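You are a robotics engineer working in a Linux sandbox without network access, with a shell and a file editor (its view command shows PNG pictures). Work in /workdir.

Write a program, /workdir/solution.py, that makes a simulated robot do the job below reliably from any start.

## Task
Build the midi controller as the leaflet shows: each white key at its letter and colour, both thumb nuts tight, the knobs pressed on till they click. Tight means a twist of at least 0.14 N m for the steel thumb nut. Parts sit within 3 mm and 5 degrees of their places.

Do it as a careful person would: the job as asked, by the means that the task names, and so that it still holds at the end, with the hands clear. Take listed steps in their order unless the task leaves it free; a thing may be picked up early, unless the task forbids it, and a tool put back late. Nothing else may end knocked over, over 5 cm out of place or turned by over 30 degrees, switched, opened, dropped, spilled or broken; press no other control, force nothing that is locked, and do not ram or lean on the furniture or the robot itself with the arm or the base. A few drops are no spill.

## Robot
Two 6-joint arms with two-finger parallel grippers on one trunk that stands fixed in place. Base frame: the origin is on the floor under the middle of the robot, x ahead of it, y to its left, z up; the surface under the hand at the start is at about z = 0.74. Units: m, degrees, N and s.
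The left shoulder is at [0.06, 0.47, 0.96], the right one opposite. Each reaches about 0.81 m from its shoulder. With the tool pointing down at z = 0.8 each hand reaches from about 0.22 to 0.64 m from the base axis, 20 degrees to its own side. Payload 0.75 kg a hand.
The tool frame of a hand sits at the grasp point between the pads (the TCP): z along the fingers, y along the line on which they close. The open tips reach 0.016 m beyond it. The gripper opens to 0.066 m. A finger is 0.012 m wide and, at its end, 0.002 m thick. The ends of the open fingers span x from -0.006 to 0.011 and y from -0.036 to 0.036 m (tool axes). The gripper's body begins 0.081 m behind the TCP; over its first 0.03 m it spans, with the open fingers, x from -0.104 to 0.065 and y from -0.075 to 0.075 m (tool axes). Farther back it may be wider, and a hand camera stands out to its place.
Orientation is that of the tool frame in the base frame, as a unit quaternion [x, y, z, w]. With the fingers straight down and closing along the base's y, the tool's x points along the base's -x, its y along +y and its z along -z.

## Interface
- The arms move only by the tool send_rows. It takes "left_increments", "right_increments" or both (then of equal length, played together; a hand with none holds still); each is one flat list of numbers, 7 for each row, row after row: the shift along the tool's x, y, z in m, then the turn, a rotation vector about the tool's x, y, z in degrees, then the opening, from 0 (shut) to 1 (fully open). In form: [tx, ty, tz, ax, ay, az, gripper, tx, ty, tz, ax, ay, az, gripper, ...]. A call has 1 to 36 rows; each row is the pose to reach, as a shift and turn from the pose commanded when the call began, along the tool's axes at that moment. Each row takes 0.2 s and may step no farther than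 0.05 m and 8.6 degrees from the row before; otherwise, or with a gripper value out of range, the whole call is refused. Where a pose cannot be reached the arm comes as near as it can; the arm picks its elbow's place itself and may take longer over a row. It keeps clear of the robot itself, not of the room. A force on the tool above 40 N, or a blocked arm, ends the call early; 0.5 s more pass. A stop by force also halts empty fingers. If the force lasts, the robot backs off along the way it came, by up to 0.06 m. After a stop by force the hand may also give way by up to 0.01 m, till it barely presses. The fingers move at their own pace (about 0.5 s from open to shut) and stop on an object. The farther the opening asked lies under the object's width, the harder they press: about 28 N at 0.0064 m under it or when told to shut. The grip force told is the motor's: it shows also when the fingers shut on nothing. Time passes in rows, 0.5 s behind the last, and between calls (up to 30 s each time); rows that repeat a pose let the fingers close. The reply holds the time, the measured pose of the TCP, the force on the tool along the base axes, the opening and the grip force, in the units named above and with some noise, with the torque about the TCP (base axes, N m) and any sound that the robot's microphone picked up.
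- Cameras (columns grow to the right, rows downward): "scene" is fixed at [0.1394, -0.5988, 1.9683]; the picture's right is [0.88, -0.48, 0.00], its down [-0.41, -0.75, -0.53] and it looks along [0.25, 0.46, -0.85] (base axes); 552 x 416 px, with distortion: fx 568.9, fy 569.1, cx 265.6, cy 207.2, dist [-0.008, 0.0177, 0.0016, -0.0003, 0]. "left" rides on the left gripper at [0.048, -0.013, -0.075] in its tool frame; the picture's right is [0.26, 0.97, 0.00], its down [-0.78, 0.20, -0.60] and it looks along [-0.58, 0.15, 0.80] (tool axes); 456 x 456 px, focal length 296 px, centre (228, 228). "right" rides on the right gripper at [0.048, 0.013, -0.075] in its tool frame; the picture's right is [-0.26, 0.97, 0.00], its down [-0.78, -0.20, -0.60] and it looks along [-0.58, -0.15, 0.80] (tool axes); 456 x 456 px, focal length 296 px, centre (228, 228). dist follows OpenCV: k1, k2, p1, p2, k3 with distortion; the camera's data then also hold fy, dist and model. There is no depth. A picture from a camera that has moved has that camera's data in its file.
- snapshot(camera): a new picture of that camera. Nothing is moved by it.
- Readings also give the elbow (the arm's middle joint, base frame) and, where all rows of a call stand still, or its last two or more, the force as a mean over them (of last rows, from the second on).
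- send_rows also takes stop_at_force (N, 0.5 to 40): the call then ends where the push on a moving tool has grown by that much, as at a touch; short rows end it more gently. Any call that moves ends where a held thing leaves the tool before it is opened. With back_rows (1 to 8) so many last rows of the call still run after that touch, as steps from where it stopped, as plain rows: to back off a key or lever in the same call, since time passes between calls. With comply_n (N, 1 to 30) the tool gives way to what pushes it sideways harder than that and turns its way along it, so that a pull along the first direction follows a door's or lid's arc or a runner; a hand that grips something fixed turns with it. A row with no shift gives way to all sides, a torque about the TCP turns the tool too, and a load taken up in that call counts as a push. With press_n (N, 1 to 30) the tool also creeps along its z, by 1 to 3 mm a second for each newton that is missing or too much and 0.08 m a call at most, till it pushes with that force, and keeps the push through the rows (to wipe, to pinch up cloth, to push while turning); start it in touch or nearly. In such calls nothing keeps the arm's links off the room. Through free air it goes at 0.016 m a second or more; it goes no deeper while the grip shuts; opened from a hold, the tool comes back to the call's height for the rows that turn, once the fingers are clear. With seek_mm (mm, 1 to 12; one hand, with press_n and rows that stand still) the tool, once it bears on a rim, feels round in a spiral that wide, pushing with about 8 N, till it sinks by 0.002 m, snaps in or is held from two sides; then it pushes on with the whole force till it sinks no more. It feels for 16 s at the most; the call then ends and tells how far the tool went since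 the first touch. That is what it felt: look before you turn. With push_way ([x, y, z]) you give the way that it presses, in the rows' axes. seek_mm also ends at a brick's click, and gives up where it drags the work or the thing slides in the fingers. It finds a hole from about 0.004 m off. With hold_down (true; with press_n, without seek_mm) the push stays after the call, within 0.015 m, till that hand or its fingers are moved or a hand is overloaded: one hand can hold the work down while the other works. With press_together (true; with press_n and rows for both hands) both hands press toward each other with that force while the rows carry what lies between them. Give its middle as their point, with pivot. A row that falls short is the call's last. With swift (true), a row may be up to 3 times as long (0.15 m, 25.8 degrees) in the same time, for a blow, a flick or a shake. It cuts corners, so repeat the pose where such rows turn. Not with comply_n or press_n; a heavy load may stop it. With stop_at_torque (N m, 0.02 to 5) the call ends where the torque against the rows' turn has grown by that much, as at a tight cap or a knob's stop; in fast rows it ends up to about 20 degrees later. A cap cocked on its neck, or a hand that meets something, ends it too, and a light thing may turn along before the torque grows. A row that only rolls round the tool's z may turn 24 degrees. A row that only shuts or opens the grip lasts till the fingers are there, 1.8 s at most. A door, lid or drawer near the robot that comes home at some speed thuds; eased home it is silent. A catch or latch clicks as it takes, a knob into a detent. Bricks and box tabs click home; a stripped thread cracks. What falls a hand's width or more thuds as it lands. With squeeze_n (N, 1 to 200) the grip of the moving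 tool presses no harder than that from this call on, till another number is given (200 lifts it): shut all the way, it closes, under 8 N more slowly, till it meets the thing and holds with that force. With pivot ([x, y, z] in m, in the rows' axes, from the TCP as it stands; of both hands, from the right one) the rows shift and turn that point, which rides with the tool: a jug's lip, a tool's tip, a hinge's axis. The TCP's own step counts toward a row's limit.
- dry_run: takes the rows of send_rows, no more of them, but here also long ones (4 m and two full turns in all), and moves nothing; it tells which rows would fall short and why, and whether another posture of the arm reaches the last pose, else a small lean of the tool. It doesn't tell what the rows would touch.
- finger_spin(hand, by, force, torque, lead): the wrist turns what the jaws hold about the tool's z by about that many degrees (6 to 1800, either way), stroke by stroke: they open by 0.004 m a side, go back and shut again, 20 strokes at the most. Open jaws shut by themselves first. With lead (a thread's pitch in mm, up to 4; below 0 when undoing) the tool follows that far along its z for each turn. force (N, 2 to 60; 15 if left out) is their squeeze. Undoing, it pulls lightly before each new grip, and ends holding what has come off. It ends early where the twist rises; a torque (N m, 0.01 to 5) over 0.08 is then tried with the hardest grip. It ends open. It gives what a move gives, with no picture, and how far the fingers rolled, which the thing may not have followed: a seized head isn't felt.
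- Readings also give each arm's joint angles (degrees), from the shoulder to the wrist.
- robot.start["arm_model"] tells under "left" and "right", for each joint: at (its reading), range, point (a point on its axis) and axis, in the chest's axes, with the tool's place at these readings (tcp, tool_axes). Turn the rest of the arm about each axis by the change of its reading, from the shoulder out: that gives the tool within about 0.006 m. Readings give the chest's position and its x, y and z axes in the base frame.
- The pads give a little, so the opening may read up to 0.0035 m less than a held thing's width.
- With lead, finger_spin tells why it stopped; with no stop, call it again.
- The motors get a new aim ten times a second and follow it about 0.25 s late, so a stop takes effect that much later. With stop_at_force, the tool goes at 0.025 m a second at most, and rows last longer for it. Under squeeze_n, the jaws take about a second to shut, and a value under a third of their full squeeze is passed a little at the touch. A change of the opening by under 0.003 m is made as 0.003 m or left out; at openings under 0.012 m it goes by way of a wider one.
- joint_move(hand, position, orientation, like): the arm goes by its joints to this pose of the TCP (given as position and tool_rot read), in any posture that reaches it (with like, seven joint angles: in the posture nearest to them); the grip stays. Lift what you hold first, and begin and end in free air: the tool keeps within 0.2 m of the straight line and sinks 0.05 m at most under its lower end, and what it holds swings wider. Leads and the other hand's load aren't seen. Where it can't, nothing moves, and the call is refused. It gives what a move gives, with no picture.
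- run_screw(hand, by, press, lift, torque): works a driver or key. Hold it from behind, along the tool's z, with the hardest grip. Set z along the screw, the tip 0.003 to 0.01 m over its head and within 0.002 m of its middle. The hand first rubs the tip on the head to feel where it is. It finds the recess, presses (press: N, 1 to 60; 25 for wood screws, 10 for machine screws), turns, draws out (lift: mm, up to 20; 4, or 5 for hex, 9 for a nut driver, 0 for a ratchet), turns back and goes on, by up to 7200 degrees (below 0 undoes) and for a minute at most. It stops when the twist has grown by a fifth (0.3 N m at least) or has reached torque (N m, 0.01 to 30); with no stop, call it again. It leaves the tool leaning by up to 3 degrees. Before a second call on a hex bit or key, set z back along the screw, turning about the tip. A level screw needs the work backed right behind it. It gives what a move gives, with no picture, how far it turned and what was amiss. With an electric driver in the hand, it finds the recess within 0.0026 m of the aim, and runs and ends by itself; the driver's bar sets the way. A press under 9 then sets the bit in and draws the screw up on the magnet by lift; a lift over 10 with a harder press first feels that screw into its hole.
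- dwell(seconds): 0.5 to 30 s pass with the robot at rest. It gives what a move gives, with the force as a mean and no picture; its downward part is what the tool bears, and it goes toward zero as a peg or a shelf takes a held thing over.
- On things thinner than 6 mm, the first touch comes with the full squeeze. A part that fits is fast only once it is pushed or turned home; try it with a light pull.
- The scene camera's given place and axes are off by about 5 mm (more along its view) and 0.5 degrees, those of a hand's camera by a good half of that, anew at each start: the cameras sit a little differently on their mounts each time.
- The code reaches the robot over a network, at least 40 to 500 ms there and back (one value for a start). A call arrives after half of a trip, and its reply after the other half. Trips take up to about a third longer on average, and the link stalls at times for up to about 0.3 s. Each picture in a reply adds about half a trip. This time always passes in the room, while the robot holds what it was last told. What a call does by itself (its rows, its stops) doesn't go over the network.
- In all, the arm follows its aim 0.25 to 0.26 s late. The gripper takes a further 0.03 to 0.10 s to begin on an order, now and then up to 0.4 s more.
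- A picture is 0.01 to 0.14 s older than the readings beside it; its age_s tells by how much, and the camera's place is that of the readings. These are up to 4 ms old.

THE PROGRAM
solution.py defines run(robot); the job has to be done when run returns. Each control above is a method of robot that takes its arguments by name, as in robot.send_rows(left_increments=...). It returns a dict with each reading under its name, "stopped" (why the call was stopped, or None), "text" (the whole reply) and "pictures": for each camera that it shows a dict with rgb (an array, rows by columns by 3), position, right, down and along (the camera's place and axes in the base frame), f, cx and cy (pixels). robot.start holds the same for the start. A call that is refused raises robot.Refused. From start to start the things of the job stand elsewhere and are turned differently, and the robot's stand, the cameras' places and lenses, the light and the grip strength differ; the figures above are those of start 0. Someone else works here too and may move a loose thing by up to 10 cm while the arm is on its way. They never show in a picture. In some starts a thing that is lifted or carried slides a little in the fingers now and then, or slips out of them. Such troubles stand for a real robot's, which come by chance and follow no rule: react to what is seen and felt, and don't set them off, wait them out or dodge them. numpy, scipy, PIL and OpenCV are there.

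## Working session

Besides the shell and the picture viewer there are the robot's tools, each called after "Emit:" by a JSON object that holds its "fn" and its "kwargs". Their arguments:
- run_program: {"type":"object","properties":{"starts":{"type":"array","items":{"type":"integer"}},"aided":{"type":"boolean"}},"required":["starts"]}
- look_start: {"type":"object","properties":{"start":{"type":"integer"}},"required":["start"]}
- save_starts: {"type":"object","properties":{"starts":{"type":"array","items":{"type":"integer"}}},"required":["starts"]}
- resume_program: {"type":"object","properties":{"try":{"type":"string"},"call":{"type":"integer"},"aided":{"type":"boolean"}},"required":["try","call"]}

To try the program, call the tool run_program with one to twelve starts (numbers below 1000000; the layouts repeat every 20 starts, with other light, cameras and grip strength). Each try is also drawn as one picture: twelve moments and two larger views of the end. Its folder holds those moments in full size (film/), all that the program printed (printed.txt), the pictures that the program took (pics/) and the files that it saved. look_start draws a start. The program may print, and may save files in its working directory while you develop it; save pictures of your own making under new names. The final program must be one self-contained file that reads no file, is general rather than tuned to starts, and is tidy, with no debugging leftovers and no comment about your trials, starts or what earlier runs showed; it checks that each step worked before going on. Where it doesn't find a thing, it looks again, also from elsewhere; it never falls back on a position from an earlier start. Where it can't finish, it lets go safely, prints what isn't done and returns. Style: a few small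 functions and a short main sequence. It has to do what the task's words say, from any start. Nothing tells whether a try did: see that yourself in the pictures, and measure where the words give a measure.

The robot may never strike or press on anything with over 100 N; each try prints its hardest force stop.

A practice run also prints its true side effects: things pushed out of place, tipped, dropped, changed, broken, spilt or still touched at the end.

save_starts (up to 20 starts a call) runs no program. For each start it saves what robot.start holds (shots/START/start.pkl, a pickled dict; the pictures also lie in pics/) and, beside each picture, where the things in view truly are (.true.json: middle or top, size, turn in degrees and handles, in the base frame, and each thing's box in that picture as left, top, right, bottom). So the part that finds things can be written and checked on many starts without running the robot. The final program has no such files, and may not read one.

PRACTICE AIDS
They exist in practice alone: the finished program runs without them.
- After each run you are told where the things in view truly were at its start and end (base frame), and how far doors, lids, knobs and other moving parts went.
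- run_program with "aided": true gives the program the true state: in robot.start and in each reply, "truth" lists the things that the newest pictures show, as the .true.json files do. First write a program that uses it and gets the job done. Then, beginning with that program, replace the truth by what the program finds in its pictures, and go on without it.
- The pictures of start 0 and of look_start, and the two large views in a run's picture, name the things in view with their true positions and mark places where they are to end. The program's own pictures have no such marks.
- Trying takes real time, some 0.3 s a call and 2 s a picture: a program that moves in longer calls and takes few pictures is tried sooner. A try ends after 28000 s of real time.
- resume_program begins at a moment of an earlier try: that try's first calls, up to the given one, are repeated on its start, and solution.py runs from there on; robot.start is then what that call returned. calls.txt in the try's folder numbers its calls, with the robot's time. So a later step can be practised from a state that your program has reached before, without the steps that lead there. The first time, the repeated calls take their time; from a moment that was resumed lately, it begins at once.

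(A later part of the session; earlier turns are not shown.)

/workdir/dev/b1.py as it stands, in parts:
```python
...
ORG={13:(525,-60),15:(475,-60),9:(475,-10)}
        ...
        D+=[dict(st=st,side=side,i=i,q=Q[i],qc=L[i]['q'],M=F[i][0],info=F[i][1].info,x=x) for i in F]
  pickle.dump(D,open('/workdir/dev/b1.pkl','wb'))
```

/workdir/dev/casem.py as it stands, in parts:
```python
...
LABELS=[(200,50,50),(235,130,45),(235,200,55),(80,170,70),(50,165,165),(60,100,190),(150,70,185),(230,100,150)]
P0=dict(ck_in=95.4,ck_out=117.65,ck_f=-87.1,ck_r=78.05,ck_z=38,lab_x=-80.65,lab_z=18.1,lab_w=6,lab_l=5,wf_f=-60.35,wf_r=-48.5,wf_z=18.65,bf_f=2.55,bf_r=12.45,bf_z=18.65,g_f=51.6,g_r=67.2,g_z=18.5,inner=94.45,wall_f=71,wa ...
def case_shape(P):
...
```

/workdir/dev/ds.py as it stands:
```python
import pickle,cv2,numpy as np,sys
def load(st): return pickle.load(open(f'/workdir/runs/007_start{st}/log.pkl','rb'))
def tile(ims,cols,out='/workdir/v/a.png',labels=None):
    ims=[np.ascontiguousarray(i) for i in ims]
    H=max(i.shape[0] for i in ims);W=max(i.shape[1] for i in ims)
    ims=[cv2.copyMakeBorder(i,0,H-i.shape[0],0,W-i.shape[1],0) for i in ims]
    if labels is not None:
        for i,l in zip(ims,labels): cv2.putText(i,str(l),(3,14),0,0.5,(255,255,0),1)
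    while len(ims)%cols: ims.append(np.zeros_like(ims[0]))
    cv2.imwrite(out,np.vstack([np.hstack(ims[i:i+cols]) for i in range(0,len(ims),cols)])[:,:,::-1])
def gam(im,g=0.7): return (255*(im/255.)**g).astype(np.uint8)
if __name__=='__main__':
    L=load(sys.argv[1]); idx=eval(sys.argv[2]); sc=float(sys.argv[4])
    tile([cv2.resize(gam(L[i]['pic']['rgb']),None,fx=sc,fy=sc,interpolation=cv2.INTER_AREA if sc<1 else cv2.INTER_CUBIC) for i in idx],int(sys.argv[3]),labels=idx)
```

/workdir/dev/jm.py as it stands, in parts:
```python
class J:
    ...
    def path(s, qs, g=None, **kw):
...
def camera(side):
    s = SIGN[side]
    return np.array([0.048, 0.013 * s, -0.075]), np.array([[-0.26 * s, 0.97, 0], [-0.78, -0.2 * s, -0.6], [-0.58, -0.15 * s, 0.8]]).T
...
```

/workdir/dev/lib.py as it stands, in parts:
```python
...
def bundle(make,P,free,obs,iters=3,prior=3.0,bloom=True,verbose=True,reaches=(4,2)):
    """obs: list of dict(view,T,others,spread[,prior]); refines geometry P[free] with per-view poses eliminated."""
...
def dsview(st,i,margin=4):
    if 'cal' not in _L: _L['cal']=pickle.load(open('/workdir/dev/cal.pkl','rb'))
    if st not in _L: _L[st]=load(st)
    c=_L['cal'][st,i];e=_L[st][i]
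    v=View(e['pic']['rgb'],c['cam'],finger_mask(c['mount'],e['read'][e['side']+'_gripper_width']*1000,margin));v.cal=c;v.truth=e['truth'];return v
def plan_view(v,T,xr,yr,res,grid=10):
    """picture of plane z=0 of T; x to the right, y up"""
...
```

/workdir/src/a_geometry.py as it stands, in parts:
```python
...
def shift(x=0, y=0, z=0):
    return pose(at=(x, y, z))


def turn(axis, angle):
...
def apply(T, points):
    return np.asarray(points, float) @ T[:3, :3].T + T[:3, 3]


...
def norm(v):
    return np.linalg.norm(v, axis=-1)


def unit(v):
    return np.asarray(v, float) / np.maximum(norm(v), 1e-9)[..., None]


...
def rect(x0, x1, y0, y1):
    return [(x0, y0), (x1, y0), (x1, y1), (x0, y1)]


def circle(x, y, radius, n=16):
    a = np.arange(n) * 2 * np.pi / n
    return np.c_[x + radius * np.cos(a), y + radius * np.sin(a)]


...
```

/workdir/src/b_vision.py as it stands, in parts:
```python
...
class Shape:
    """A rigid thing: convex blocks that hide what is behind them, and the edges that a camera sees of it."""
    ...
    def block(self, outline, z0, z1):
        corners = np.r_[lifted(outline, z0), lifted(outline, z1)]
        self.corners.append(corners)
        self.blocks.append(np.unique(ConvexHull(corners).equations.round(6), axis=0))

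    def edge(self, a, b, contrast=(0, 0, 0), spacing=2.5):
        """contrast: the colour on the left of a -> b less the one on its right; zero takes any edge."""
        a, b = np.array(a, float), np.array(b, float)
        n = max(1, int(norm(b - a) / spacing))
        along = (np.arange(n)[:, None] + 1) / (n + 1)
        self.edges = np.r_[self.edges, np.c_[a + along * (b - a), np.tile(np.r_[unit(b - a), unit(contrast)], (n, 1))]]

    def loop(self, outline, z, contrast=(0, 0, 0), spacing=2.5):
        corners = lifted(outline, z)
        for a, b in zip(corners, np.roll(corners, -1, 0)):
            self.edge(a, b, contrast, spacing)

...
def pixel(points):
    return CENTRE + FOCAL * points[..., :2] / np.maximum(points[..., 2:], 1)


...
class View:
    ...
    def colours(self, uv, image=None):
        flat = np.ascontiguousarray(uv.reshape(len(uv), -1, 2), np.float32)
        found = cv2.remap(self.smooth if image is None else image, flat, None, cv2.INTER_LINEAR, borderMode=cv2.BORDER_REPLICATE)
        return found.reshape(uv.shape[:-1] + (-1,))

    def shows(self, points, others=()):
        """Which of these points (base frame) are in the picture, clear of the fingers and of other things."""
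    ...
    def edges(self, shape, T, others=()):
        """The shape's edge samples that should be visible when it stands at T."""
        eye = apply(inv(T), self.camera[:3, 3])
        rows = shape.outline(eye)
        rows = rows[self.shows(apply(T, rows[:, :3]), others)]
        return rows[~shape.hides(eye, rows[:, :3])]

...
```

```bash
cd /workdir && cat > dev/b5.py <<'E'
from lib import *
TR=pickle.load(open('/workdir/dev/truth.pkl','rb'))
def tpose(t): return shift(t['centre'][0]*1000,t['centre'][1]*1000,t['foot_top_z'][0]*1000)@turn('z',t['yaw']+90)
def best(st,t,n=1,top=15):
    sc=[]
    for i in range(98):
        v=dsview(st,i);T=tpose(t);s=np.array(t['size'])*1000
        if 'strip' in t['name'] or 'rail' in t['name']: s=s[[1,0,2]][[1,0,2]]
        P=apply(T,[(x*s[1]/2,y*s[0]/2,top) for x in np.linspace(-1,1,7) for y in np.linspace(-1,1,7)])
        d=v.camera[:3,3]-P.mean(0);sc.append((v.shows(P).mean()**3*(d[2]/norm(d))/norm(d),i))
    return [i for s,i in sorted(sc)[::-1][:n]]
if __name__=='__main__':
    out=[];lab=[]
    for t in TR[13].values():
        if 'key' in t['name'] and ('black' not in t['name']):
            i=best(13,t)[0];out.append(plan_view(dsview(13,i),tpose(t)@shift(z=15),(-80,80),(-20,20),0.2));lab.append(f"{t['name']} {i}")
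    tile(out,2,labels=lab)
E
python3 dev/b5.py
```

```text
(no output)
```

View /workdir/v/a.png

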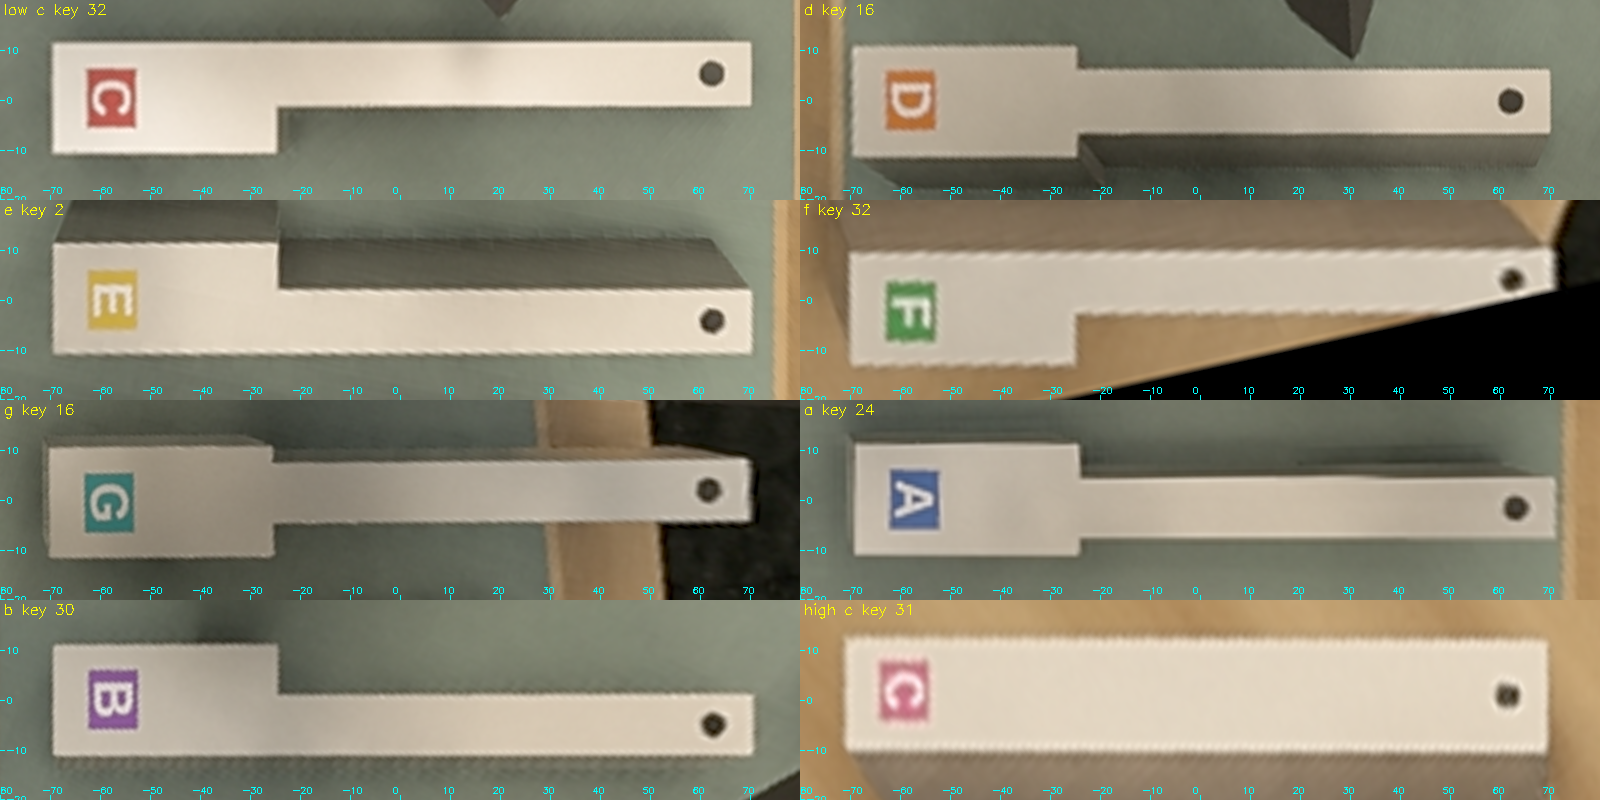

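```bash
cd /workdir && python3 - <<'E'
import sys;sys.path.insert(0,'/workdir/dev')
from b5 import *
T=list(TR[13].values());g=lambda n:[t for t in T if n in t['name']]
out=[];lab=[]
b=g('black')
for k,i,z in((1,71,25),(1,71,15),(2,74,25),(0,68,25)):
    out.append(plan_view(dsview(13,i),tpose(b[k])@shift(z=z),(-60,60),(-17,17),0.15));lab.append((k,i,z))
tile(out,2,labels=lab);A=cv2.imread('v/a.png')
s=shift(450,-300,757);r=shift(367,-60,756.5)@turn('z',-90);out=[]
out.append(plan_view(dsview(13,80),s@turn('z',-90)@shift(z=5),(-120,120),(-20,20),0.15))
out.append(plan_view(dsview(13,78),s@turn('z',-90)@shift(z=5),(-120,120),(-20,20),0.15))
out.append(plan_view(dsview(13,97),r@shift(z=8),(-120,120),(-28,28),0.15))
tile(out,1);B=cv2.imread('v/a.png');cv2.imwrite('v/a.png',np.vstack([A,B]))
E
```

```text
(no output)
```

View /workdir/v/a.png

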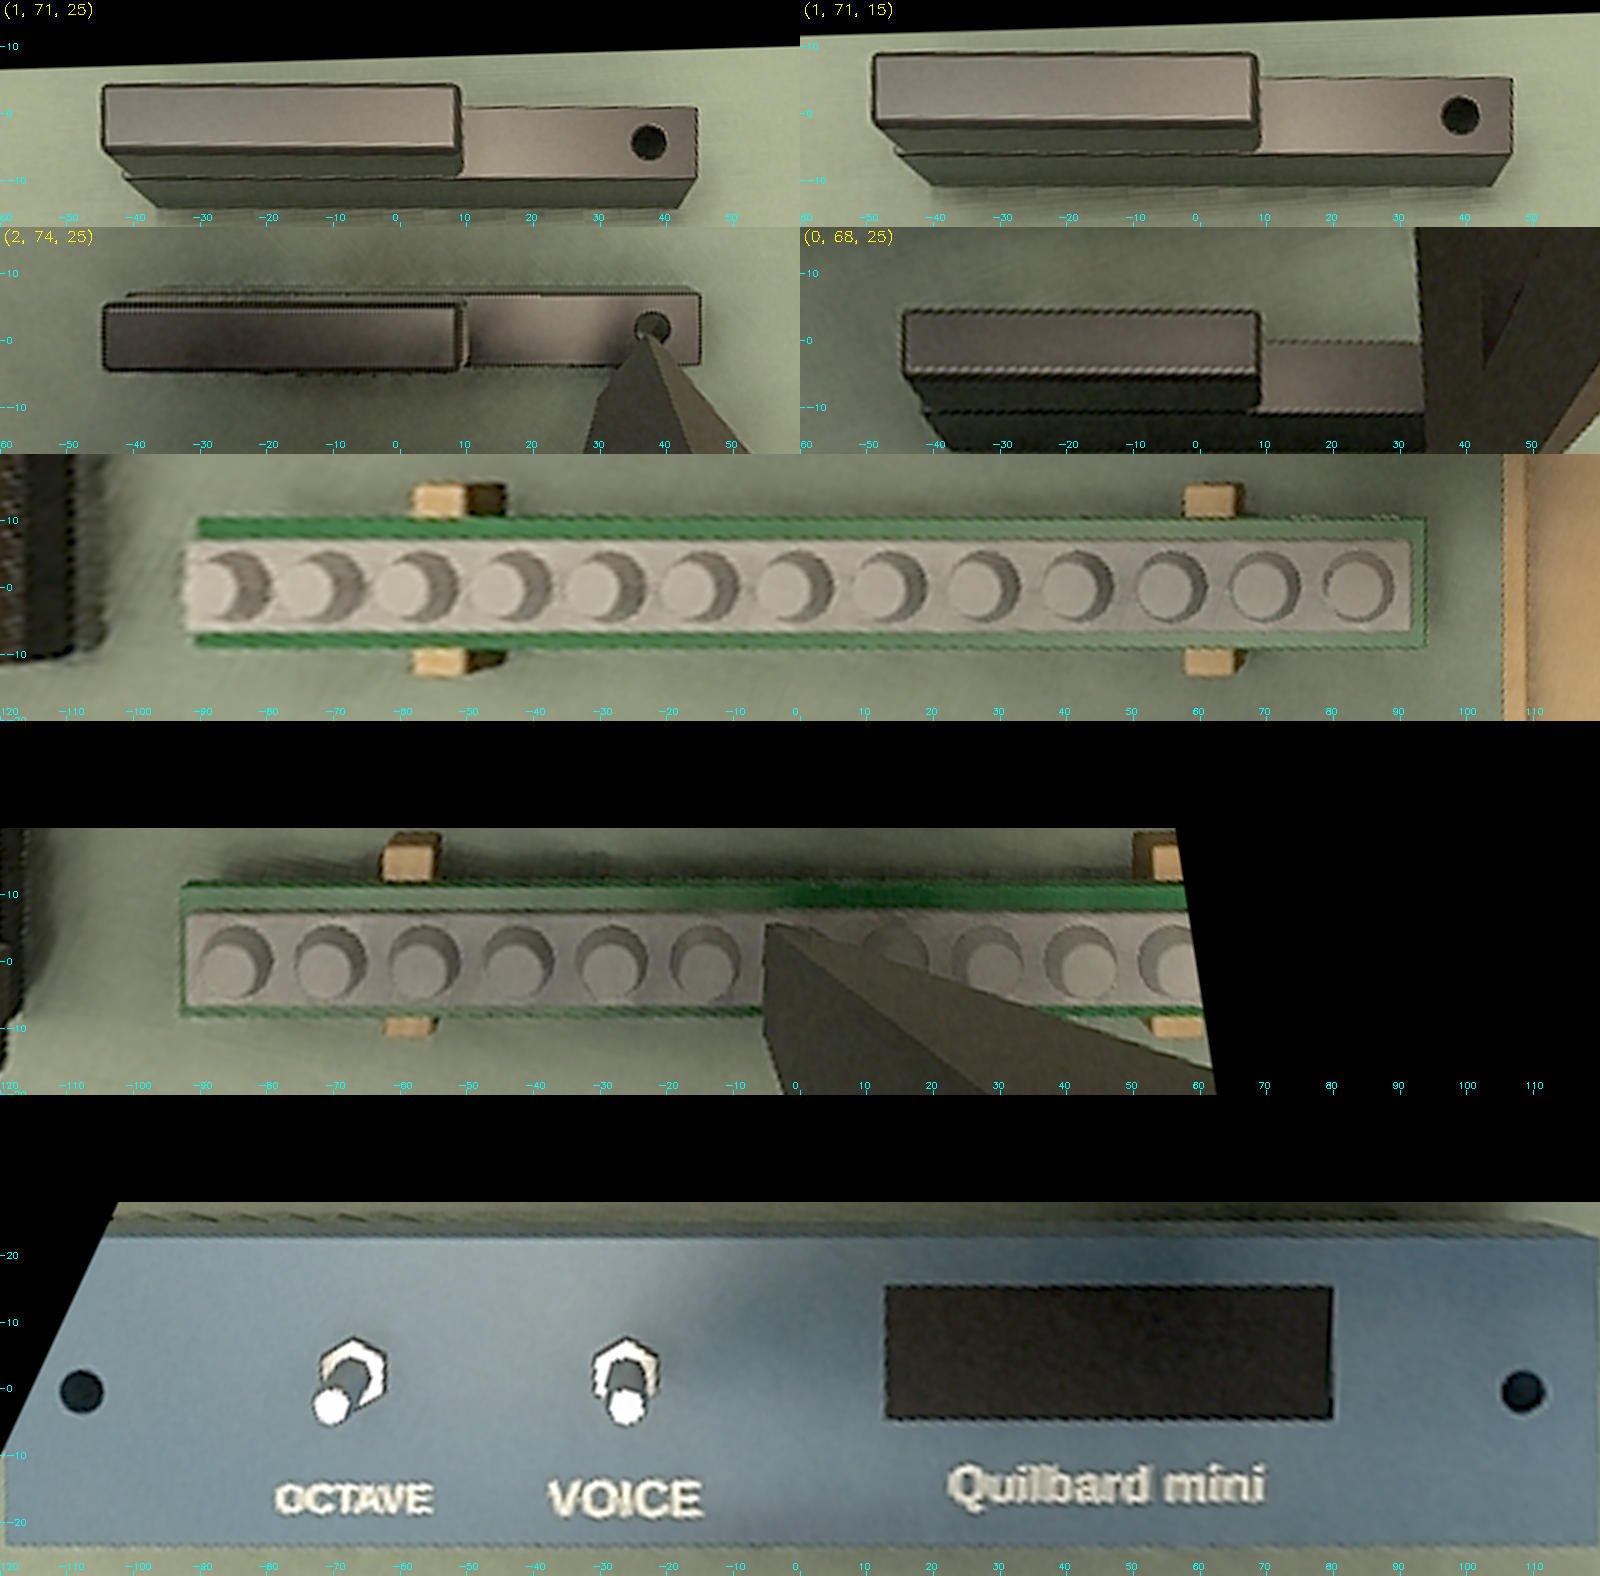

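```bash
cd /workdir && python3 - <<'E'
import sys;sys.path.insert(0,'/workdir/dev')
from b5 import *
out=[];lab=[]
def crop(st,i,c,mm=18):
    v=dsview(st,i);X=apply(inv(v.camera),c);uv=pixel(X);k=FOCAL/X[2]*mm/100
    out.append(gam(np.clip(cv2.warpAffine(v.rgb,np.array([[k,0,uv[0]-100*k],[0,k,uv[1]-100*k]]),(200,200),flags=cv2.WARP_INVERSE_MAP|cv2.INTER_CUBIC),0,255)));lab.append(i)
for i in (82,83,89,91,90,95,76,88): crop(13,i,(394,-233,757))
for i in (82,83,89,91,90,95,76,88): crop(13,i,(385,-283,757))
def tri(obs):
    A=[];b=[]
    for i,uv in obs:
        C=dsview(13,i).camera;d=unit(C[:3,:3]@np.r_[(np.array(uv)/0.6-228)/FOCAL,1]);P=np.eye(3)-np.outer(d,d);A.append(P);b.append(P@C[:3,3])
    return np.linalg.lstsq(np.vstack(A),np.hstack(b),rcond=None)[0]
o=tri([(88,(45,103)),(89,(52,108)),(84,(162,161)),(85,(145,187))]);g=tri([(88,(157,176)),(84,(210,54)),(85,(195,77)),(86,(188,44))]);print(o,g)
for i in (88,89,84,85,86,78,79,96): crop(13,i,o)
for i in (88,89,84,85,86,81,83,91): crop(13,i,g)
tile(out,8,labels=lab)
E
```

```text
[ 295.59 -328.17  748.26] [ 393.64 -421.87  750.96]
```

View /workdir/v/a.png

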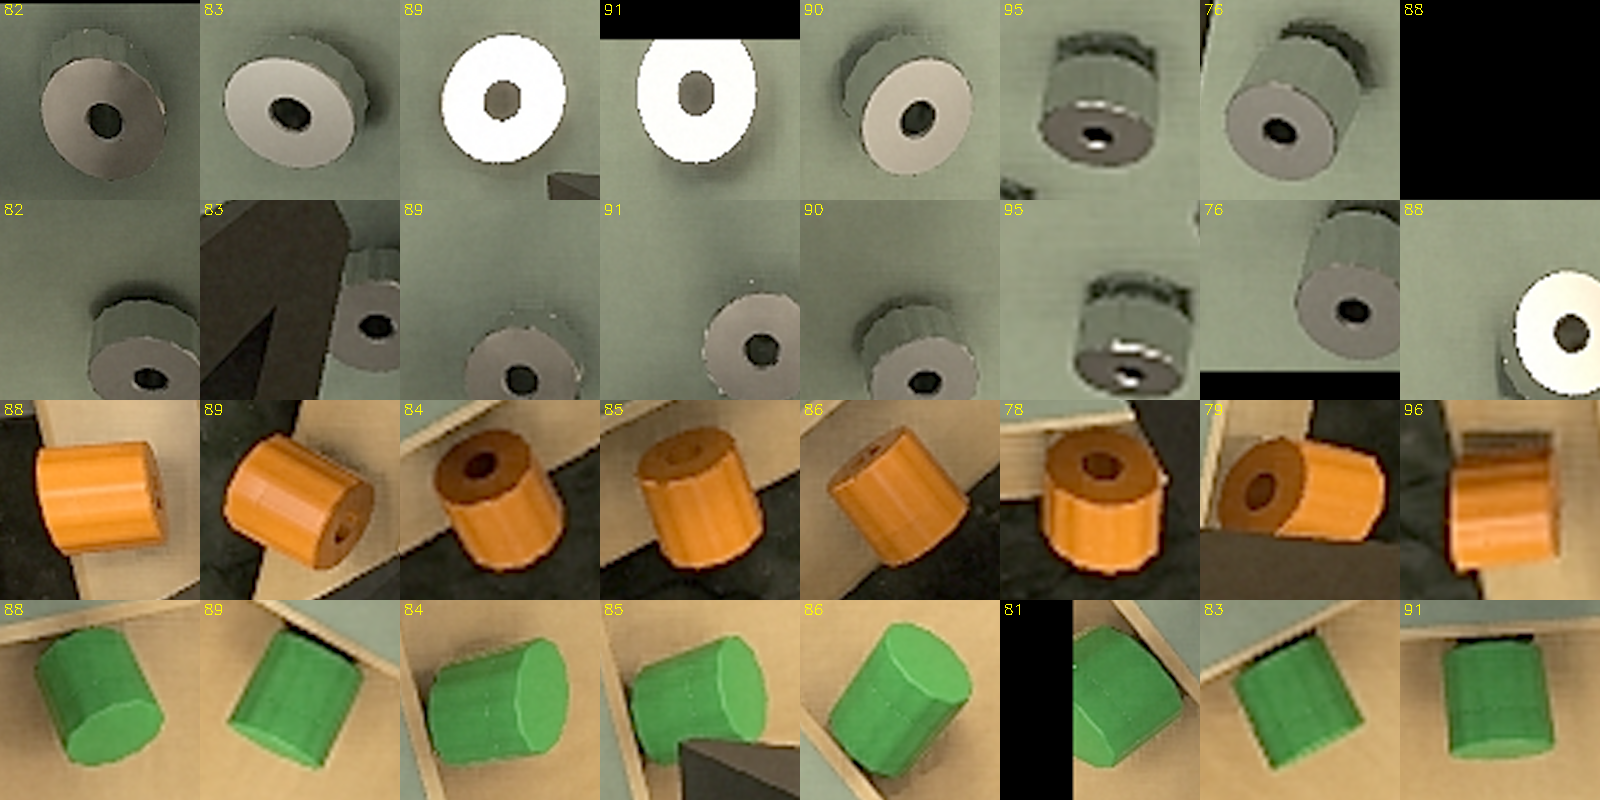

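```bash
cd /workdir && cat > dev/b6.py <<'E'
from b5 import *
from casem import LABELS
NAMES=['low c','d','e','f','g','a','b','high c']
def white(k):
  def make(P):
    P=type('P',(),P);s=Shape();h=P.hw
    s.block(rect(-70,P.step,-h,h),0,15);s.block(rect(P.step-5,70,P.y0,P.y1),0,15)
    o=[(P.x0,-h),(P.step,-h),(P.step,P.y0),(P.x1,P.y0),(P.x1,P.y1),(P.step,P.y1),(P.step,h),(P.x0,h)]
    for i in range(8):
        if norm(np.subtract(o[i],o[(i+1)%8]))>1.5: s.edge(np.r_[o[i],15],np.r_[o[(i+1)%8],15],(1,1,1),2.47)
    s.loop(rect(P.lx-5,P.lx+5,-6,6),15,np.array(LABELS[k])-230,2.2)
    s.loop(circle(P.hx,P.hy,P.hr,10),15,(-1,-1,-1))
    return s
  return make
def black(P):
    P=type('P',(),P);s=Shape()
    s.block(rect(P.x0,P.x1,-P.w,P.w),0,P.z);s.block(rect(P.t0,P.t1,-P.tw,P.tw),10,P.tz)
    s.loop(rect(P.t0,P.t1,-P.tw,P.tw),P.tz,spacing=2.37);s.loop(rect(P.x0,P.x1,-P.w,P.w),P.z,spacing=2.37);s.loop(rect(P.x0,P.x1,-P.w,P.w),0,spacing=2.37)
    for x,y in rect(P.x0,P.x1,-P.w,P.w): s.edge((x,y,0),(x,y,P.z),spacing=2.37)
    for x,y in rect(P.t0,P.t1,-P.tw,P.tw): s.edge((x,y,P.z),(x,y,P.tz),spacing=2.37)
    s.loop(circle(P.hx,0,P.hr,10),P.z,(-1,-1,-1))
    return s
def strip(P):
    P=type('P',(),P);s=Shape()
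    s.block(rect(-P.l,P.l,-P.w,P.w),0,P.z);s.block(rect(-P.rl,P.rl,-P.rw,P.rw),1,P.rz)
    s.loop(rect(-P.l,P.l,-P.w,P.w),P.z,(-1,0.6,-0.4),2.37);s.loop(rect(-P.rl,P.rl,-P.rw,P.rw),P.rz,(1,-0.3,0.7),2.37)
    return s
def rail(P):
    P=type('P',(),P);s=Shape()
    s.block(rect(-P.l,P.l,-P.w,P.w),0,P.z);s.loop(rect(-P.l,P.l,-P.w,P.w),P.z,(-1,0,1),2.37)
    s.loop(rect(P.d0,P.d1,P.d2,P.d3),P.z,spacing=2.37)
    for x in(-P.hx,P.hx): s.loop(circle(x,P.hy,P.hr,10),P.z,(-1,-1,-1))
    for x in(P.s0,P.s1): s.loop(circle(x,P.sy,P.sr,10),P.sz);s.block(circle(x,P.sy,P.sr,8),P.z,P.sz)
    return s
def observe(S,sel,yaw=0,nmin=40,starts=(13,15,9),top=15,share=0.6):
    obs=[]
    for st in starts:
        for t in TR[st].values():
            if sel(t) and t['tilt']==0:
                T=tpose(t)@turn('z',yaw)
                for i in range(98):
                    v=dsview(st,i)
                    if norm(v.camera[:3,3]-T[:3,3])<260 and len(v.edges(S,T))>nmin:
                        sp=[5,5,0.6,.25,.25,3];f=fit(v,S,T,T,sp,reaches=(6,3,2))
                        if f.share>share: obs.append(dict(view=v,T=f.T,prior=T,spread=sp,st=st,i=i))
    print(len(obs),'views',np.mean([gap(o['prior'],o['T']) for o in obs],0),np.std([gap(o['prior'],o['T']) for o in obs],0));return obs
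if __name__=='__main__':
  for k,(y0,y1) in enumerate([(-1.6,11.15),(-6.4,6.4),(-11.15,1.6),(-1,11.15),(-4.5,7.7),(-7.7,4.5),(-11.15,1),(-11.15,11.15)]):
    P=dict(hw=11.15,step=-25,y0=y0,y1=y1,x0=-70,x1=70,lx=-58,hx=62,hy=(y0+y1)/2,hr=2.5)
    print(NAMES[k],end=' ');obs=observe(white(k)(P),lambda t:t['name']==NAMES[k]+' key')
    if obs: bundle(white(k),P,[p for p in P if p!='x0'],obs)
  P=dict(x0=-47,x1=47,w=5.75,z=15,t0=-45,t1=9,tw=5,tz=25,hx=39,hr=2.7)
  bundle(black,P,[p for p in P if p!='x0'],observe(black(P),lambda t:'black' in t['name'])[::2])
  P=dict(l=94,w=10,z=2,rl=92,rw=7,rz=5)
  bundle(strip,P,list(P),observe(strip(P),lambda t:'strip' in t['name'],-90,share=0.3),reaches=(6,3,2))
  P=dict(l=118,w=23,z=9.5,d0=13,d1=79,d2=-4.5,d3=15.5,hx=106.5,hy=0,hr=3.2,s0=-66,s1=-26,sy=2,sr=2.8,sz=23)
  bundle(rail,P,list(P),observe(rail(P),lambda t:'rail' in t['name'],-90,share=0.4),reaches=(6,3,2))
E
python3 dev/b6.py
```

```text
low c 28 views [ 0.45  0.3  -0.01  0.    0.01 -0.02] [0.28 0.28 0.1  0.01 0.02 0.08]
rms 0.164 share 0.979 bloom 0.11 hw=11.08 step=-25.16(0.2) y0=-1.68(0.1) y1=11.08(0.1) x1=69.71(0.4) lx=-57.97(0.1) hx=61.77(0.3) hy=4.71(0.3) hr=2.52(0.2)
d 50 views [ 0.45  0.15 -0.02  0.    0.    0.05] [0.29 0.35 0.09 0.01 0.01 0.09]
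rms 0.172 share 0.978 bloom 0.16 hw=11.04 step=-25.19(0.2) y0=-6.33(0.1) y1=6.33(0.1) x1=69.68(0.2) lx=-58.22(0.2) hx=61.83(0.2) hy=-0.01(0.1) hr=2.63(0.1)
e 50 views [ 0.44  0.24 -0.04  0.    0.01  0.08] [0.25 0.38 0.09 0.01 0.02 0.1 ]
rms 0.166 share 0.968 bloom 0.17 hw=11.01 step=-25.26(0.2) y0=-11.01(0.1) y1=1.63(0.1) x1=69.53(0.3) lx=-58.08(0.1) hx=61.66(0.2) hy=-4.69(0.2) hr=2.56(0.2)
f 5 views [-0.17  0.18  0.02  0.01  0.    0.05] [0.17 0.26 0.02 0.01 0.01 0.1 ]
rms 0.247 share 0.967 bloom 0.41 hw=11.09(0.5) step=-25.03(1.5) y0=-0.93(0.6) y1=11.06(0.6) x1=69.76(1.3) lx=-57.87(1.5) hx=61.92(1.3) hy=5.10(0.6) hr=2.61(0.5)
g 48 views [ 0.19  0.05 -0.03  0.    0.    0.15] [0.47 0.38 0.06 0.01 0.01 0.18]
rms 0.169 share 0.981 bloom 0.17 hw=11.02 step=-25.21(0.2) y0=-4.34(0.1) y1=7.67(0.1) x1=69.66(0.2) lx=-58.14(0.1) hx=61.82(0.2) hy=1.66(0.2) hr=2.60(0.1)
a 34 views [ 0.27  0.26 -0.04 -0.   -0.    0.14] [0.44 0.43 0.11 0.01 0.02 0.26]
rms 0.178 share 0.977 bloom 0.16 hw=11.06 step=-25.16(0.2) y0=-7.67(0.1) y1=4.35(0.1) x1=69.60(0.3) lx=-58.06(0.1) hx=61.76(0.2) hy=-1.66(0.2) hr=2.57(0.1)
b 40 views [ 0.38  0.16 -0.02  0.    0.    0.05] [0.26 0.3  0.08 0.01 0.01 0.08]
rms 0.195 share 0.978 bloom 0.21 hw=11.05 step=-25.20(0.3) y0=-11.00(0.1) y1=0.93(0.1) x1=69.67(0.3) lx=-58.17(0.2) hx=61.88(0.2) hy=-5.02(0.2) hr=2.68(0.1)
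high c 6 views [ 0.24  0.4   0.    0.02 -0.    0.09] [0.26 0.37 0.05 0.02 0.01 0.15]
rms 0.26 share 0.958 bloom 0.54 hw=10.94(0.3) step=-25.00(3.0) y0=-10.95(0.5) y1=11.08(0.5) x1=69.46(0.9) lx=-58.28(0.4) hx=61.72(1.1) hy=0.08(1.0) hr=2.70(0.8)
170 views [ 0.07  0.25 -0.03 -0.   -0.   -0.05] [0.48 0.42 0.07 0.04 0.01 0.29]
rms 0.277 share 0.858 bloom -0.1 x1=46.47(0.2) w=5.79 z=14.66(0.1) t0=-45.47(0.1) t1=8.59(0.2) tw=4.90 tz=24.67(0.2) hx=38.72(0.2) hr=2.58
66 views [-0.26  0.38 -0.03  0.01  0.    0.  ] [0.27 0.28 0.06 0.01 0.01 0.14]
rms 0.253 share 0.682 bloom 0.26 l=94.39(0.5) w=10.37 z=1.93(0.8) rl=91.72(0.5) rw=6.72 rz=4.95(0.7)
73 views [-0.37  0.64  0.06 -0.01 -0.02  0.03] [0.39 0.33 0.12 0.02 0.03 0.15]
rms 0.205 share 0.686 bloom 0.05 l=118.24(0.5) w=23.04(0.1) z=9.48(0.7) d0=12.27(0.1) d1=78.50(0.4) d2=-4.20 d3=15.85 hx=106.77(0.5) hy=-0.03 hr=3.28 s0=-66.42(0.3) s1=-26.33(0.2) sy=2.23(0.1) sr=2.76 sz=22.63(0.7)
```

```bash
cd /workdir && cat > dev/b7.py <<'E'
from b1 import *
HY=[86.95,72.83,58.75,44.65,30.55,16.78,3.36,-10.09,-23.5,-36.91,-50.36,-63.78,-82.25];BY=[HY[i] for i in(1,3,6,8,10)]
P1=dict(P0,hx=59.6,hr=1.9,hz=38,hy=0,sx=55.5,sy=106.6,sr=2.5,sz=58,wx=-54.4,wr=1.5,wz=25.5,bx=7.5,br=1.5,r0=-37,r1=-34.5,r2=-13,r3=-10.5,rz=11,base=4,base_f=-88,base_w=119)
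def full(P):
    s=case_shape(P);P=type('P',(),P)
    for y in HY: s.rods.append((P.hx,y+P.hy,P.hr,19,35,(0,0,0)))
    for y in BY: s.rods.append((P.bx,y,P.br,18.7,25,(-1,.5,.5)))
    for k in range(8): s.rods.append((P.wx,(3.5-k)*23.5,P.wr,18.7,25,(-1,.5,.5)))
    for k in(-1,1): s.rods.append((P.sx,k*P.sy,P.sr,38.5,57,(0,0,0)))
    for x in(P.r0,P.r1,P.r2,P.r3): s.edge((x,-94,P.rz),(x,94,P.rz))
    for x in(P.wall_f,P.wall_r): s.edge((x,-94,P.wall_z),(x,94,P.wall_z))
    for x in(P.bar_f,P.bar_r): s.edge((x,-94,P.lab_z),(x,94,P.lab_z))
    return s
if __name__=='__main__':
    D=pickle.load(open('/workdir/dev/b1.pkl','rb'))
    def cv(st,i):
        v=dsview(st,i);v.camera=inv([d for d in D if d['st']==st and d['i']==i][0]['M']);return v
    out=[plan_view(cv(13,i),turn('z',90)@shift(z=z),(-40,40),(-90,100),0.25) for i,z in((1,11),(0,11),(13,11),(7,11),(6,11))]
    tile(out,5)
    obs=[dict(view=cv(d['st'],d['i']),T=np.eye(4)) for d in D]
    bundle(full,P1,'hx hr hy sx sy sr wx wr bx br'.split(),obs[::2],reaches=(2,))
E
python3 dev/b7.py
```

```text
rms 0.311 share 0.792 bloom 0.12 hx=59.54 hr=1.91 hy=-0.05 sx=55.54 sy=106.52 sr=2.53 wx=-54.39 wr=1.72 bx=7.45 br=1.68
```

View /workdir/v/a.png

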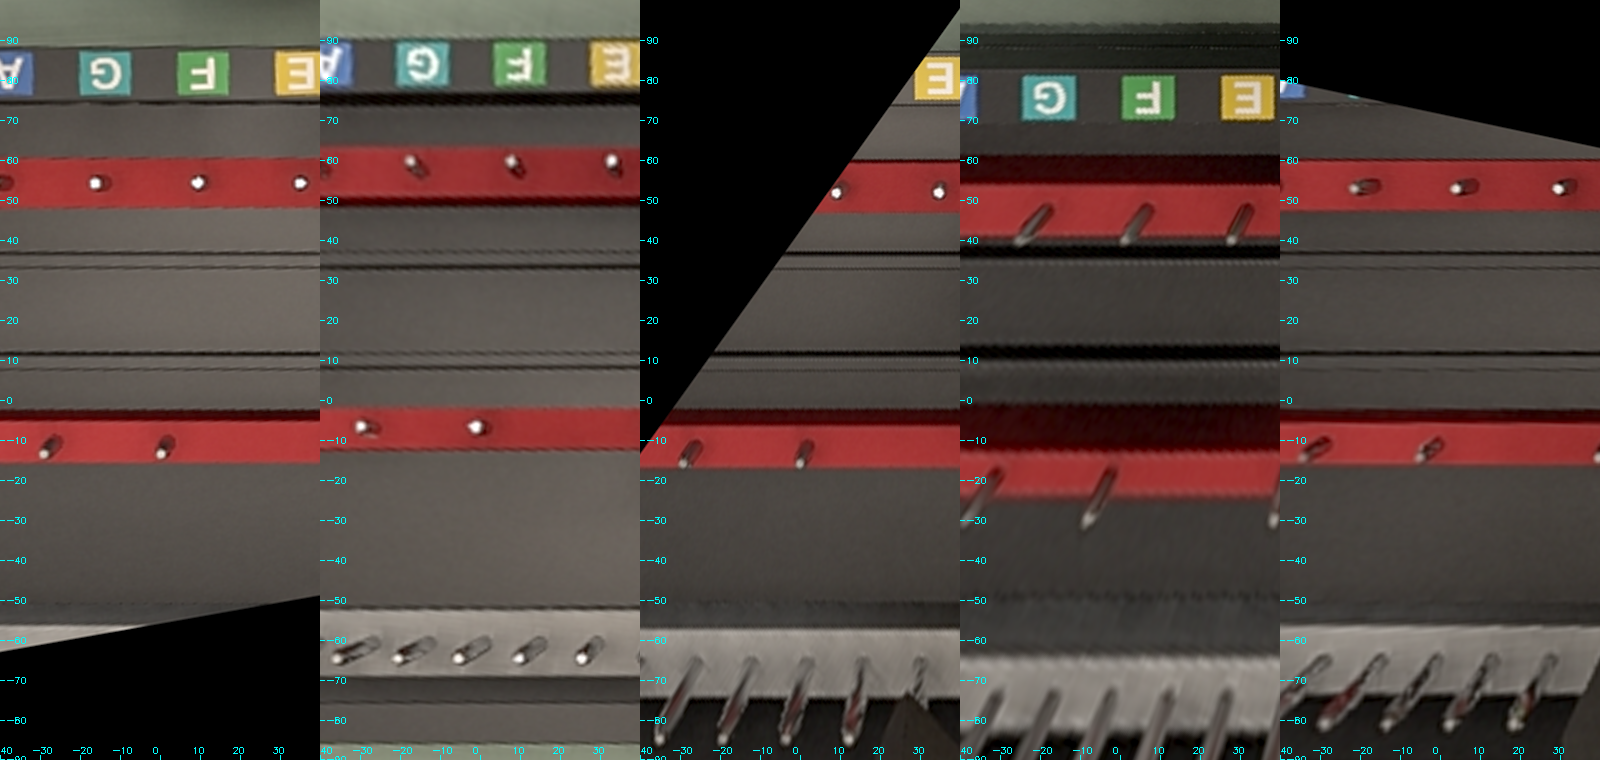

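```bash
cd /workdir && cat > dev/b8.py <<'E'
from b7 import *
D=pickle.load(open('/workdir/dev/b1.pkl','rb'))
def cv(d):
    v=dsview(d['st'],d['i']);v.camera=inv(d['M']);return v
V=[cv(d) for d in D]
P=dict(P0,r0=-37,r1=-33,r2=-12,r3=-8,rz=11,wall_f=70,wall_r=78,wall_z=37,bar_f=-87,bar_r=-74.5)
def mk(P):
    s=case_shape(P);P=type('P',(),P)
    s.block(rect(P.r0,P.r1,-94,94),0,P.rz);s.block(rect(P.r2,P.r3,-94,94),0,P.rz)
    for x,k in((P.r0,-1),(P.r1,1),(P.r2,-1),(P.r3,1),): s.edge((x,-94*k,P.rz),(x,94*k,P.rz),(1,1,1))
    for x,k in((P.wall_f,-1),(P.wall_r,1)): s.edge((x,-94*k,P.wall_z),(x,94*k,P.wall_z))
    for x,k in((P.bar_f,-1),(P.bar_r,1)): s.edge((x,-94*k,P.lab_z),(x,94*k,P.lab_z))
    return s
bundle(mk,P,'r0 r1 r2 r3 rz wall_f wall_r wall_z bar_f bar_r'.split(),[dict(view=v,T=np.eye(4)) for v in V[::2]],iters=4,reaches=(3,))
# mean side-on pictures of the pins
out=[]
for x,ys,z0,z1 in((59.54,HY,15,45),(-54.4,[(3.5-k)*23.5 for k in range(8)],5,35),(55.54,[-106.5,106.5],35,65)):
    acc=[]
    for v in V:
        for y in ys:
            d=v.camera[:3,3]-(x,y,z1-10)
            if d[2]/norm(d)<0.62 and norm(d)<190 and v.shows(np.array([[x,y,z0+4],[x,y,z1]])).all() and (d[0]<-abs(d[1]) or abs(y)>100):
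                a=np.degrees(np.arctan2(d[1],d[0]))
                acc.append(plan_view(v,shift(x,y,0)@turn('z',a+90)@turn('x',90),(-10,10),(z0,z1),0.08,5))
    print(len(acc));out.append(np.mean(acc,0).astype(np.uint8))
tile(out,3)
E
python3 dev/b8.py
```

```text
rms 0.265 share 0.879 bloom 0.18 r0=-36.11 r1=-34.07 r2=-10.94 r3=-8.85 rz=11.90 wall_f=69.33 wall_r=78.53 wall_z=37.83 bar_f=-87.36 bar_r=-74.87
0
0
0
numpy/_core/fromnumeric.py:3860: RuntimeWarning: Mean of empty slice.
  return _methods._mean(a, axis=axis, dtype=dtype,
numpy/_core/_methods.py:144: RuntimeWarning: invalid value encountered in scalar divide
  ret = ret.dtype.type(ret / rcount)
/workdir/dev/b8.py:25: RuntimeWarning: invalid value encountered in cast
  print(len(acc));out.append(np.mean(acc,0).astype(np.uint8))
Traceback (most recent call last):
  File "/workdir/dev/b8.py", line 26, in <module>
    tile(out,3)
    ~~~~^^^^^^^
  File "/workdir/dev/ds.py", line 5, in tile
    H=max(i.shape[0] for i in ims);W=max(i.shape[1] for i in ims)
                                     ~~~^^^^^^^^^^^^^^^^^^^^^^^^^
  File "/workdir/dev/ds.py", line 5, in <genexpr>
    H=max(i.shape[0] for i in ims);W=max(i.shape[1] for i in ims)
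                                         ~~~~~~~^^^
IndexError: tuple index out of range
```

View /workdir/v/a.png

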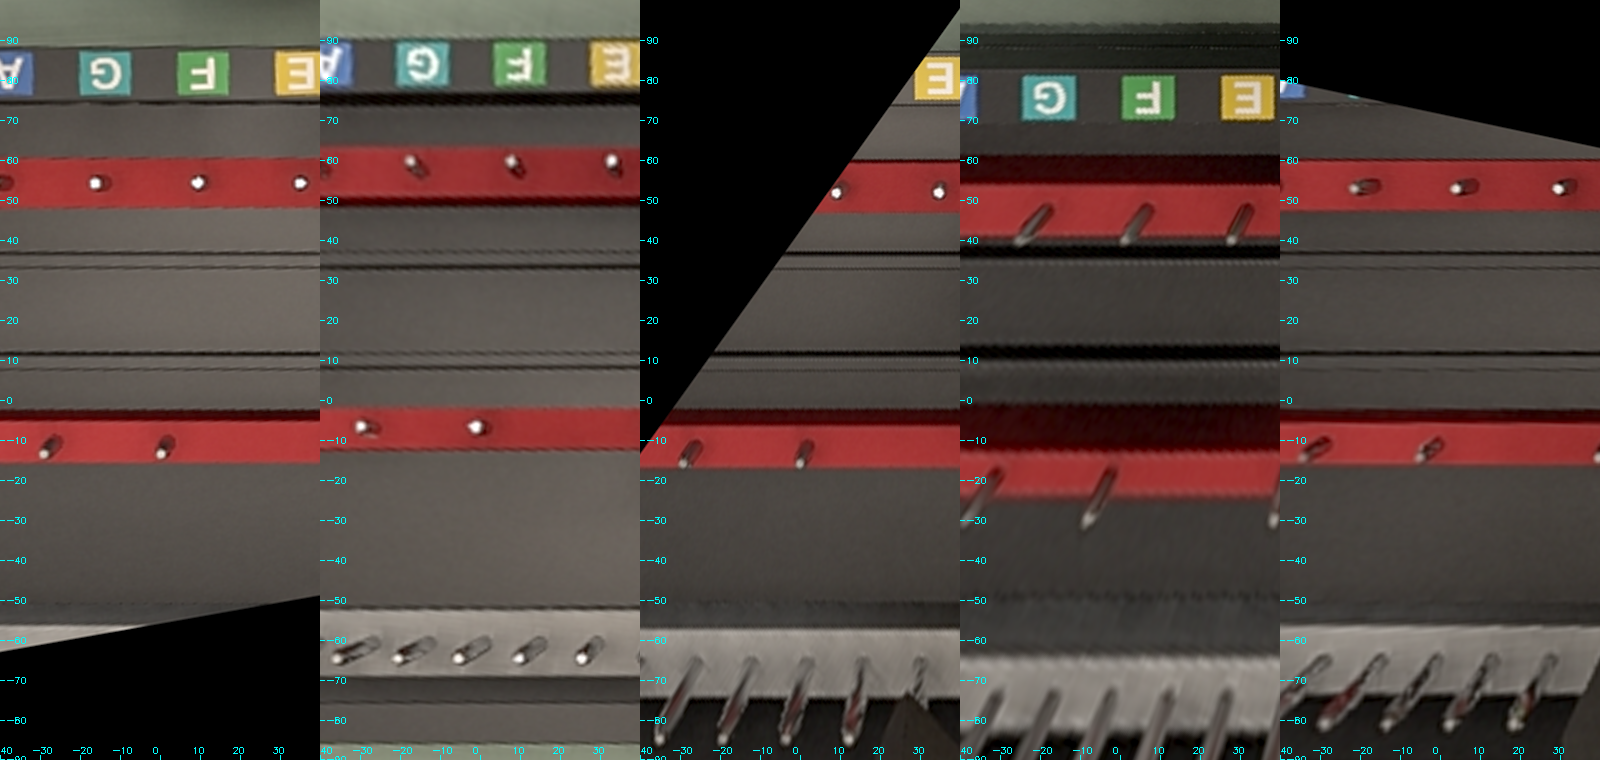

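```bash
cd /workdir && sed -i 's/d\[2\]\/norm(d)<0.62 and norm(d)<190/d[2]\/norm(d)<0.76 and norm(d)<210/; s/^bundle(/0 and bundle(/' dev/b8.py && python3 dev/b8.py
```

```text
61
33
12
```

View /workdir/v/a.png

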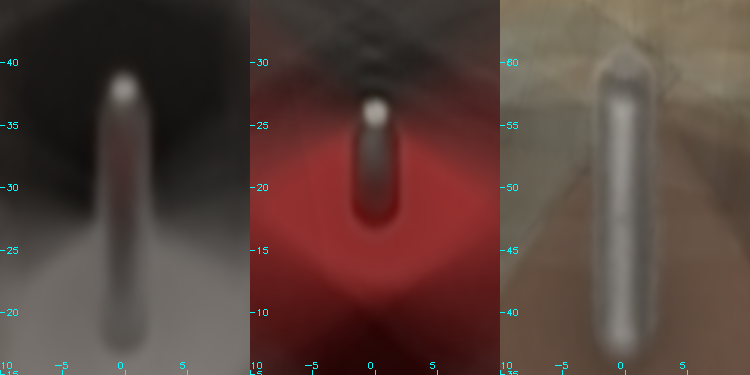

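```bash
cd /workdir && cat > dev/b9.py <<'E'
from b6 import *
from b1 import ORG
rng=np.random.default_rng(0)
def box(T,x0,x1,y0,y1,z,n=60): return apply(T,np.c_[rng.uniform(x0,x1,n),rng.uniform(y0,y1,n),np.full(n,z)])
R={}
for st in ORG:
    C=shift(*ORG[st],749);T=TR[st].values()
    S={'mat':np.r_[box(C,-125,-100,-100,100,0),box(C,95,125,-250,250,0),box(C,-100,100,130,140,0)],'wood':np.r_[box(C,-200,0,-460,-400,-9),box(C,142,165,-300,300,-9)],'cheek':np.r_[box(C,-80,45,99,114,39.5),box(C,-80,45,-114,-99,39.5)],
       'felt':box(C,-59,-57,-60,60,19.5),'floor':box(C,20,45,-50,50,9),
       'white':np.vstack([box(tpose(t),-48,-30,-8,8,15,10) for t in T if 'key' in t['name'] and 'black' not in t['name'] and not t['tilt']]),
       'black':np.vstack([box(tpose(t),-40,5,-3,3,25,10) for t in T if 'black' in t['name'] and not t['tilt']]),
       'rail':np.vstack([box(tpose(t)@turn('z',-90),-15,5,-10,18,9.5) for t in T if 'rail' in t['name']]),
       'rubber':np.vstack([box(tpose(t)@turn('z',-90),-85,85,-4,4,6) for t in T if 'strip' in t['name']]),
       'nut':np.vstack([box(tpose(t),5,8,-3,3,16) for t in T if 'nut' in t['name']]+[np.zeros((1,3))])}
    for k,n in enumerate(NAMES): S['L'+n]=np.vstack([np.r_[box(tpose(t),-62,-54,4.6,5.2,15,6),box(tpose(t),-62,-54,-5.2,-4.6,15,6)] for t in T if t['name']==n+' key' and not t['tilt']]+[np.zeros((1,3))])
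    if st==13: S['orange']=np.array([[295.6,-328,752]])+rng.uniform(-3,3,(20,3));S['green']=np.array([[393.6,-422,752]])+rng.uniform(-3,3,(20,3))
    for side,ids in(('l',range(40)),('r',range(46,98))):
        A={k:[] for k in S}
        for i in ids:
            v=dsview(st,i,8);b=cv2.GaussianBlur(v.rgb,(0,0),1)
            for k,P in S.items():
                d=v.camera[:3,3]-P;P=P[v.shows(P)&(d[:,2]/norm(d)>0.7)&(norm(d)<(300 if k[0]!='L' else 200))]
                if len(P): A[k].append(v.colours(pixel(apply(inv(v.camera),P)),b).reshape(-1,3))
        mat=np.median(np.vstack(A['mat']),0);print(st,side,mat)
        for k in S:
            if A[k]:
                c=np.log((np.vstack(A[k])+4)/(mat+4));R.setdefault(k,[]).append(np.c_[c[:,0]-c[:,1],c[:,2]-c[:,1],c.mean(1)])
for k,v in R.items():
    print(f'{k:8s}',*[np.percentile(np.vstack(v)[:,j],[5,50,95]) for j in range(3)],' med r',np.array([np.median(a[:,0]) for a in v]))
E
python3 dev/b9.py
```

```text
13 l [89.24 93.77 76.18]
13 r [110.31 114.8   87.53]
15 l [71.33 79.35 70.16]
15 r [93.04 99.58 84.58]
9 l [74.6  77.2  63.27]
9 r [82.14 83.63 69.96]
mat      [-0.05 -0.01  0.38] [-0.08 -0.    0.03] [-0.58 -0.    0.3 ]  med r [-0.01 -0.02 -0.   -0.02 -0.   -0.04]
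wood     [0.27 0.31 0.37] [-0.36 -0.29 -0.24] [-0.12  0.29  0.45]  med r [0.34 0.3  0.36 0.31 0.33 0.3 ]
cheek    [0.27 0.37 0.45] [-0.14 -0.06  0.02] [-0.84 -0.35 -0.03]  med r [0.39 0.35 0.37 0.35 0.39 0.35]
felt     [1.22 1.51 1.65] [0.12 0.17 0.21] [-1.2  -0.7  -0.41]  med r [1.52 1.49 1.52 1.49 1.55 1.52]
floor    [0.1  0.13 0.16] [0.07 0.09 0.12] [-0.98 -0.69 -0.27]  med r [0.14 0.13 0.14 0.12 0.14 0.11]
white    [0.11 0.14 0.16] [0.02 0.05 0.08] [0.27 0.7  0.91]  med r [0.13 0.04 0.15 0.13 0.1 ]
rail     [-0.23 -0.16 -0.05] [0.26 0.32 0.36] [-0.45 -0.03  0.22]  med r [-0.17 -0.16 -0.14 -0.15 -0.17 -0.15]
Llow c   [0.49 0.88 1.25] [-0.08  0.02  0.06] [-0.84 -0.02  0.53]  med r [0.94 0.68 0.98]
Ld       [0.51 0.61 0.71] [-0.74 -0.41 -0.25] [-0.29  0.12  0.4 ]  med r [0.57 0.64 0.63]
Le       [0.23 0.27 0.3 ] [-1.   -0.7  -0.31] [0.02 0.31 0.59]  med r [0.27 0.27 0.27]
Lg       [-0.69 -0.44 -0.21] [0.09 0.12 0.15] [-0.29  0.22  0.53]  med r [-0.42 -0.39 -0.5 ]
La       [-0.3  -0.08  0.04] [0.31 0.48 0.65] [-0.31  0.14  0.41]  med r [-0.09 -0.06 -0.18]
Lb       [0.38 0.52 0.59] [0.45 0.69 0.8 ] [-0.6   0.07  0.36]  med r [0.5  0.47 0.57]
black    [0.09 0.13 0.16] [0.04 0.08 0.12] [-1.66 -0.82  0.21]  med r [0.14 0.14 0.13 0.14 0.11]
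rubber   [0.08 0.1  0.12] [0.07 0.1  0.12] [-0.43  0.09  0.44]  med r [0.1  0.11 0.12 0.09]
nut      [-0.02  0.09  0.12] [-0.01  0.1   0.24] [-0.34  0.2   0.99]  med r [0.1  0.12 0.07 0.07]
orange   [0.59 0.72 0.75] [-1.41 -1.05 -0.39] [-0.47 -0.26  0.2 ]  med r [0.72]
green    [-0.83 -0.8  -0.7 ] [-0.72 -0.69 -0.62] [-0.71 -0.41 -0.2 ]  med r [-0.8]
Lhigh c  [0.5  0.64 0.75] [0.21 0.28 0.36] [0.28 0.36 0.53]  med r [0.64]
```

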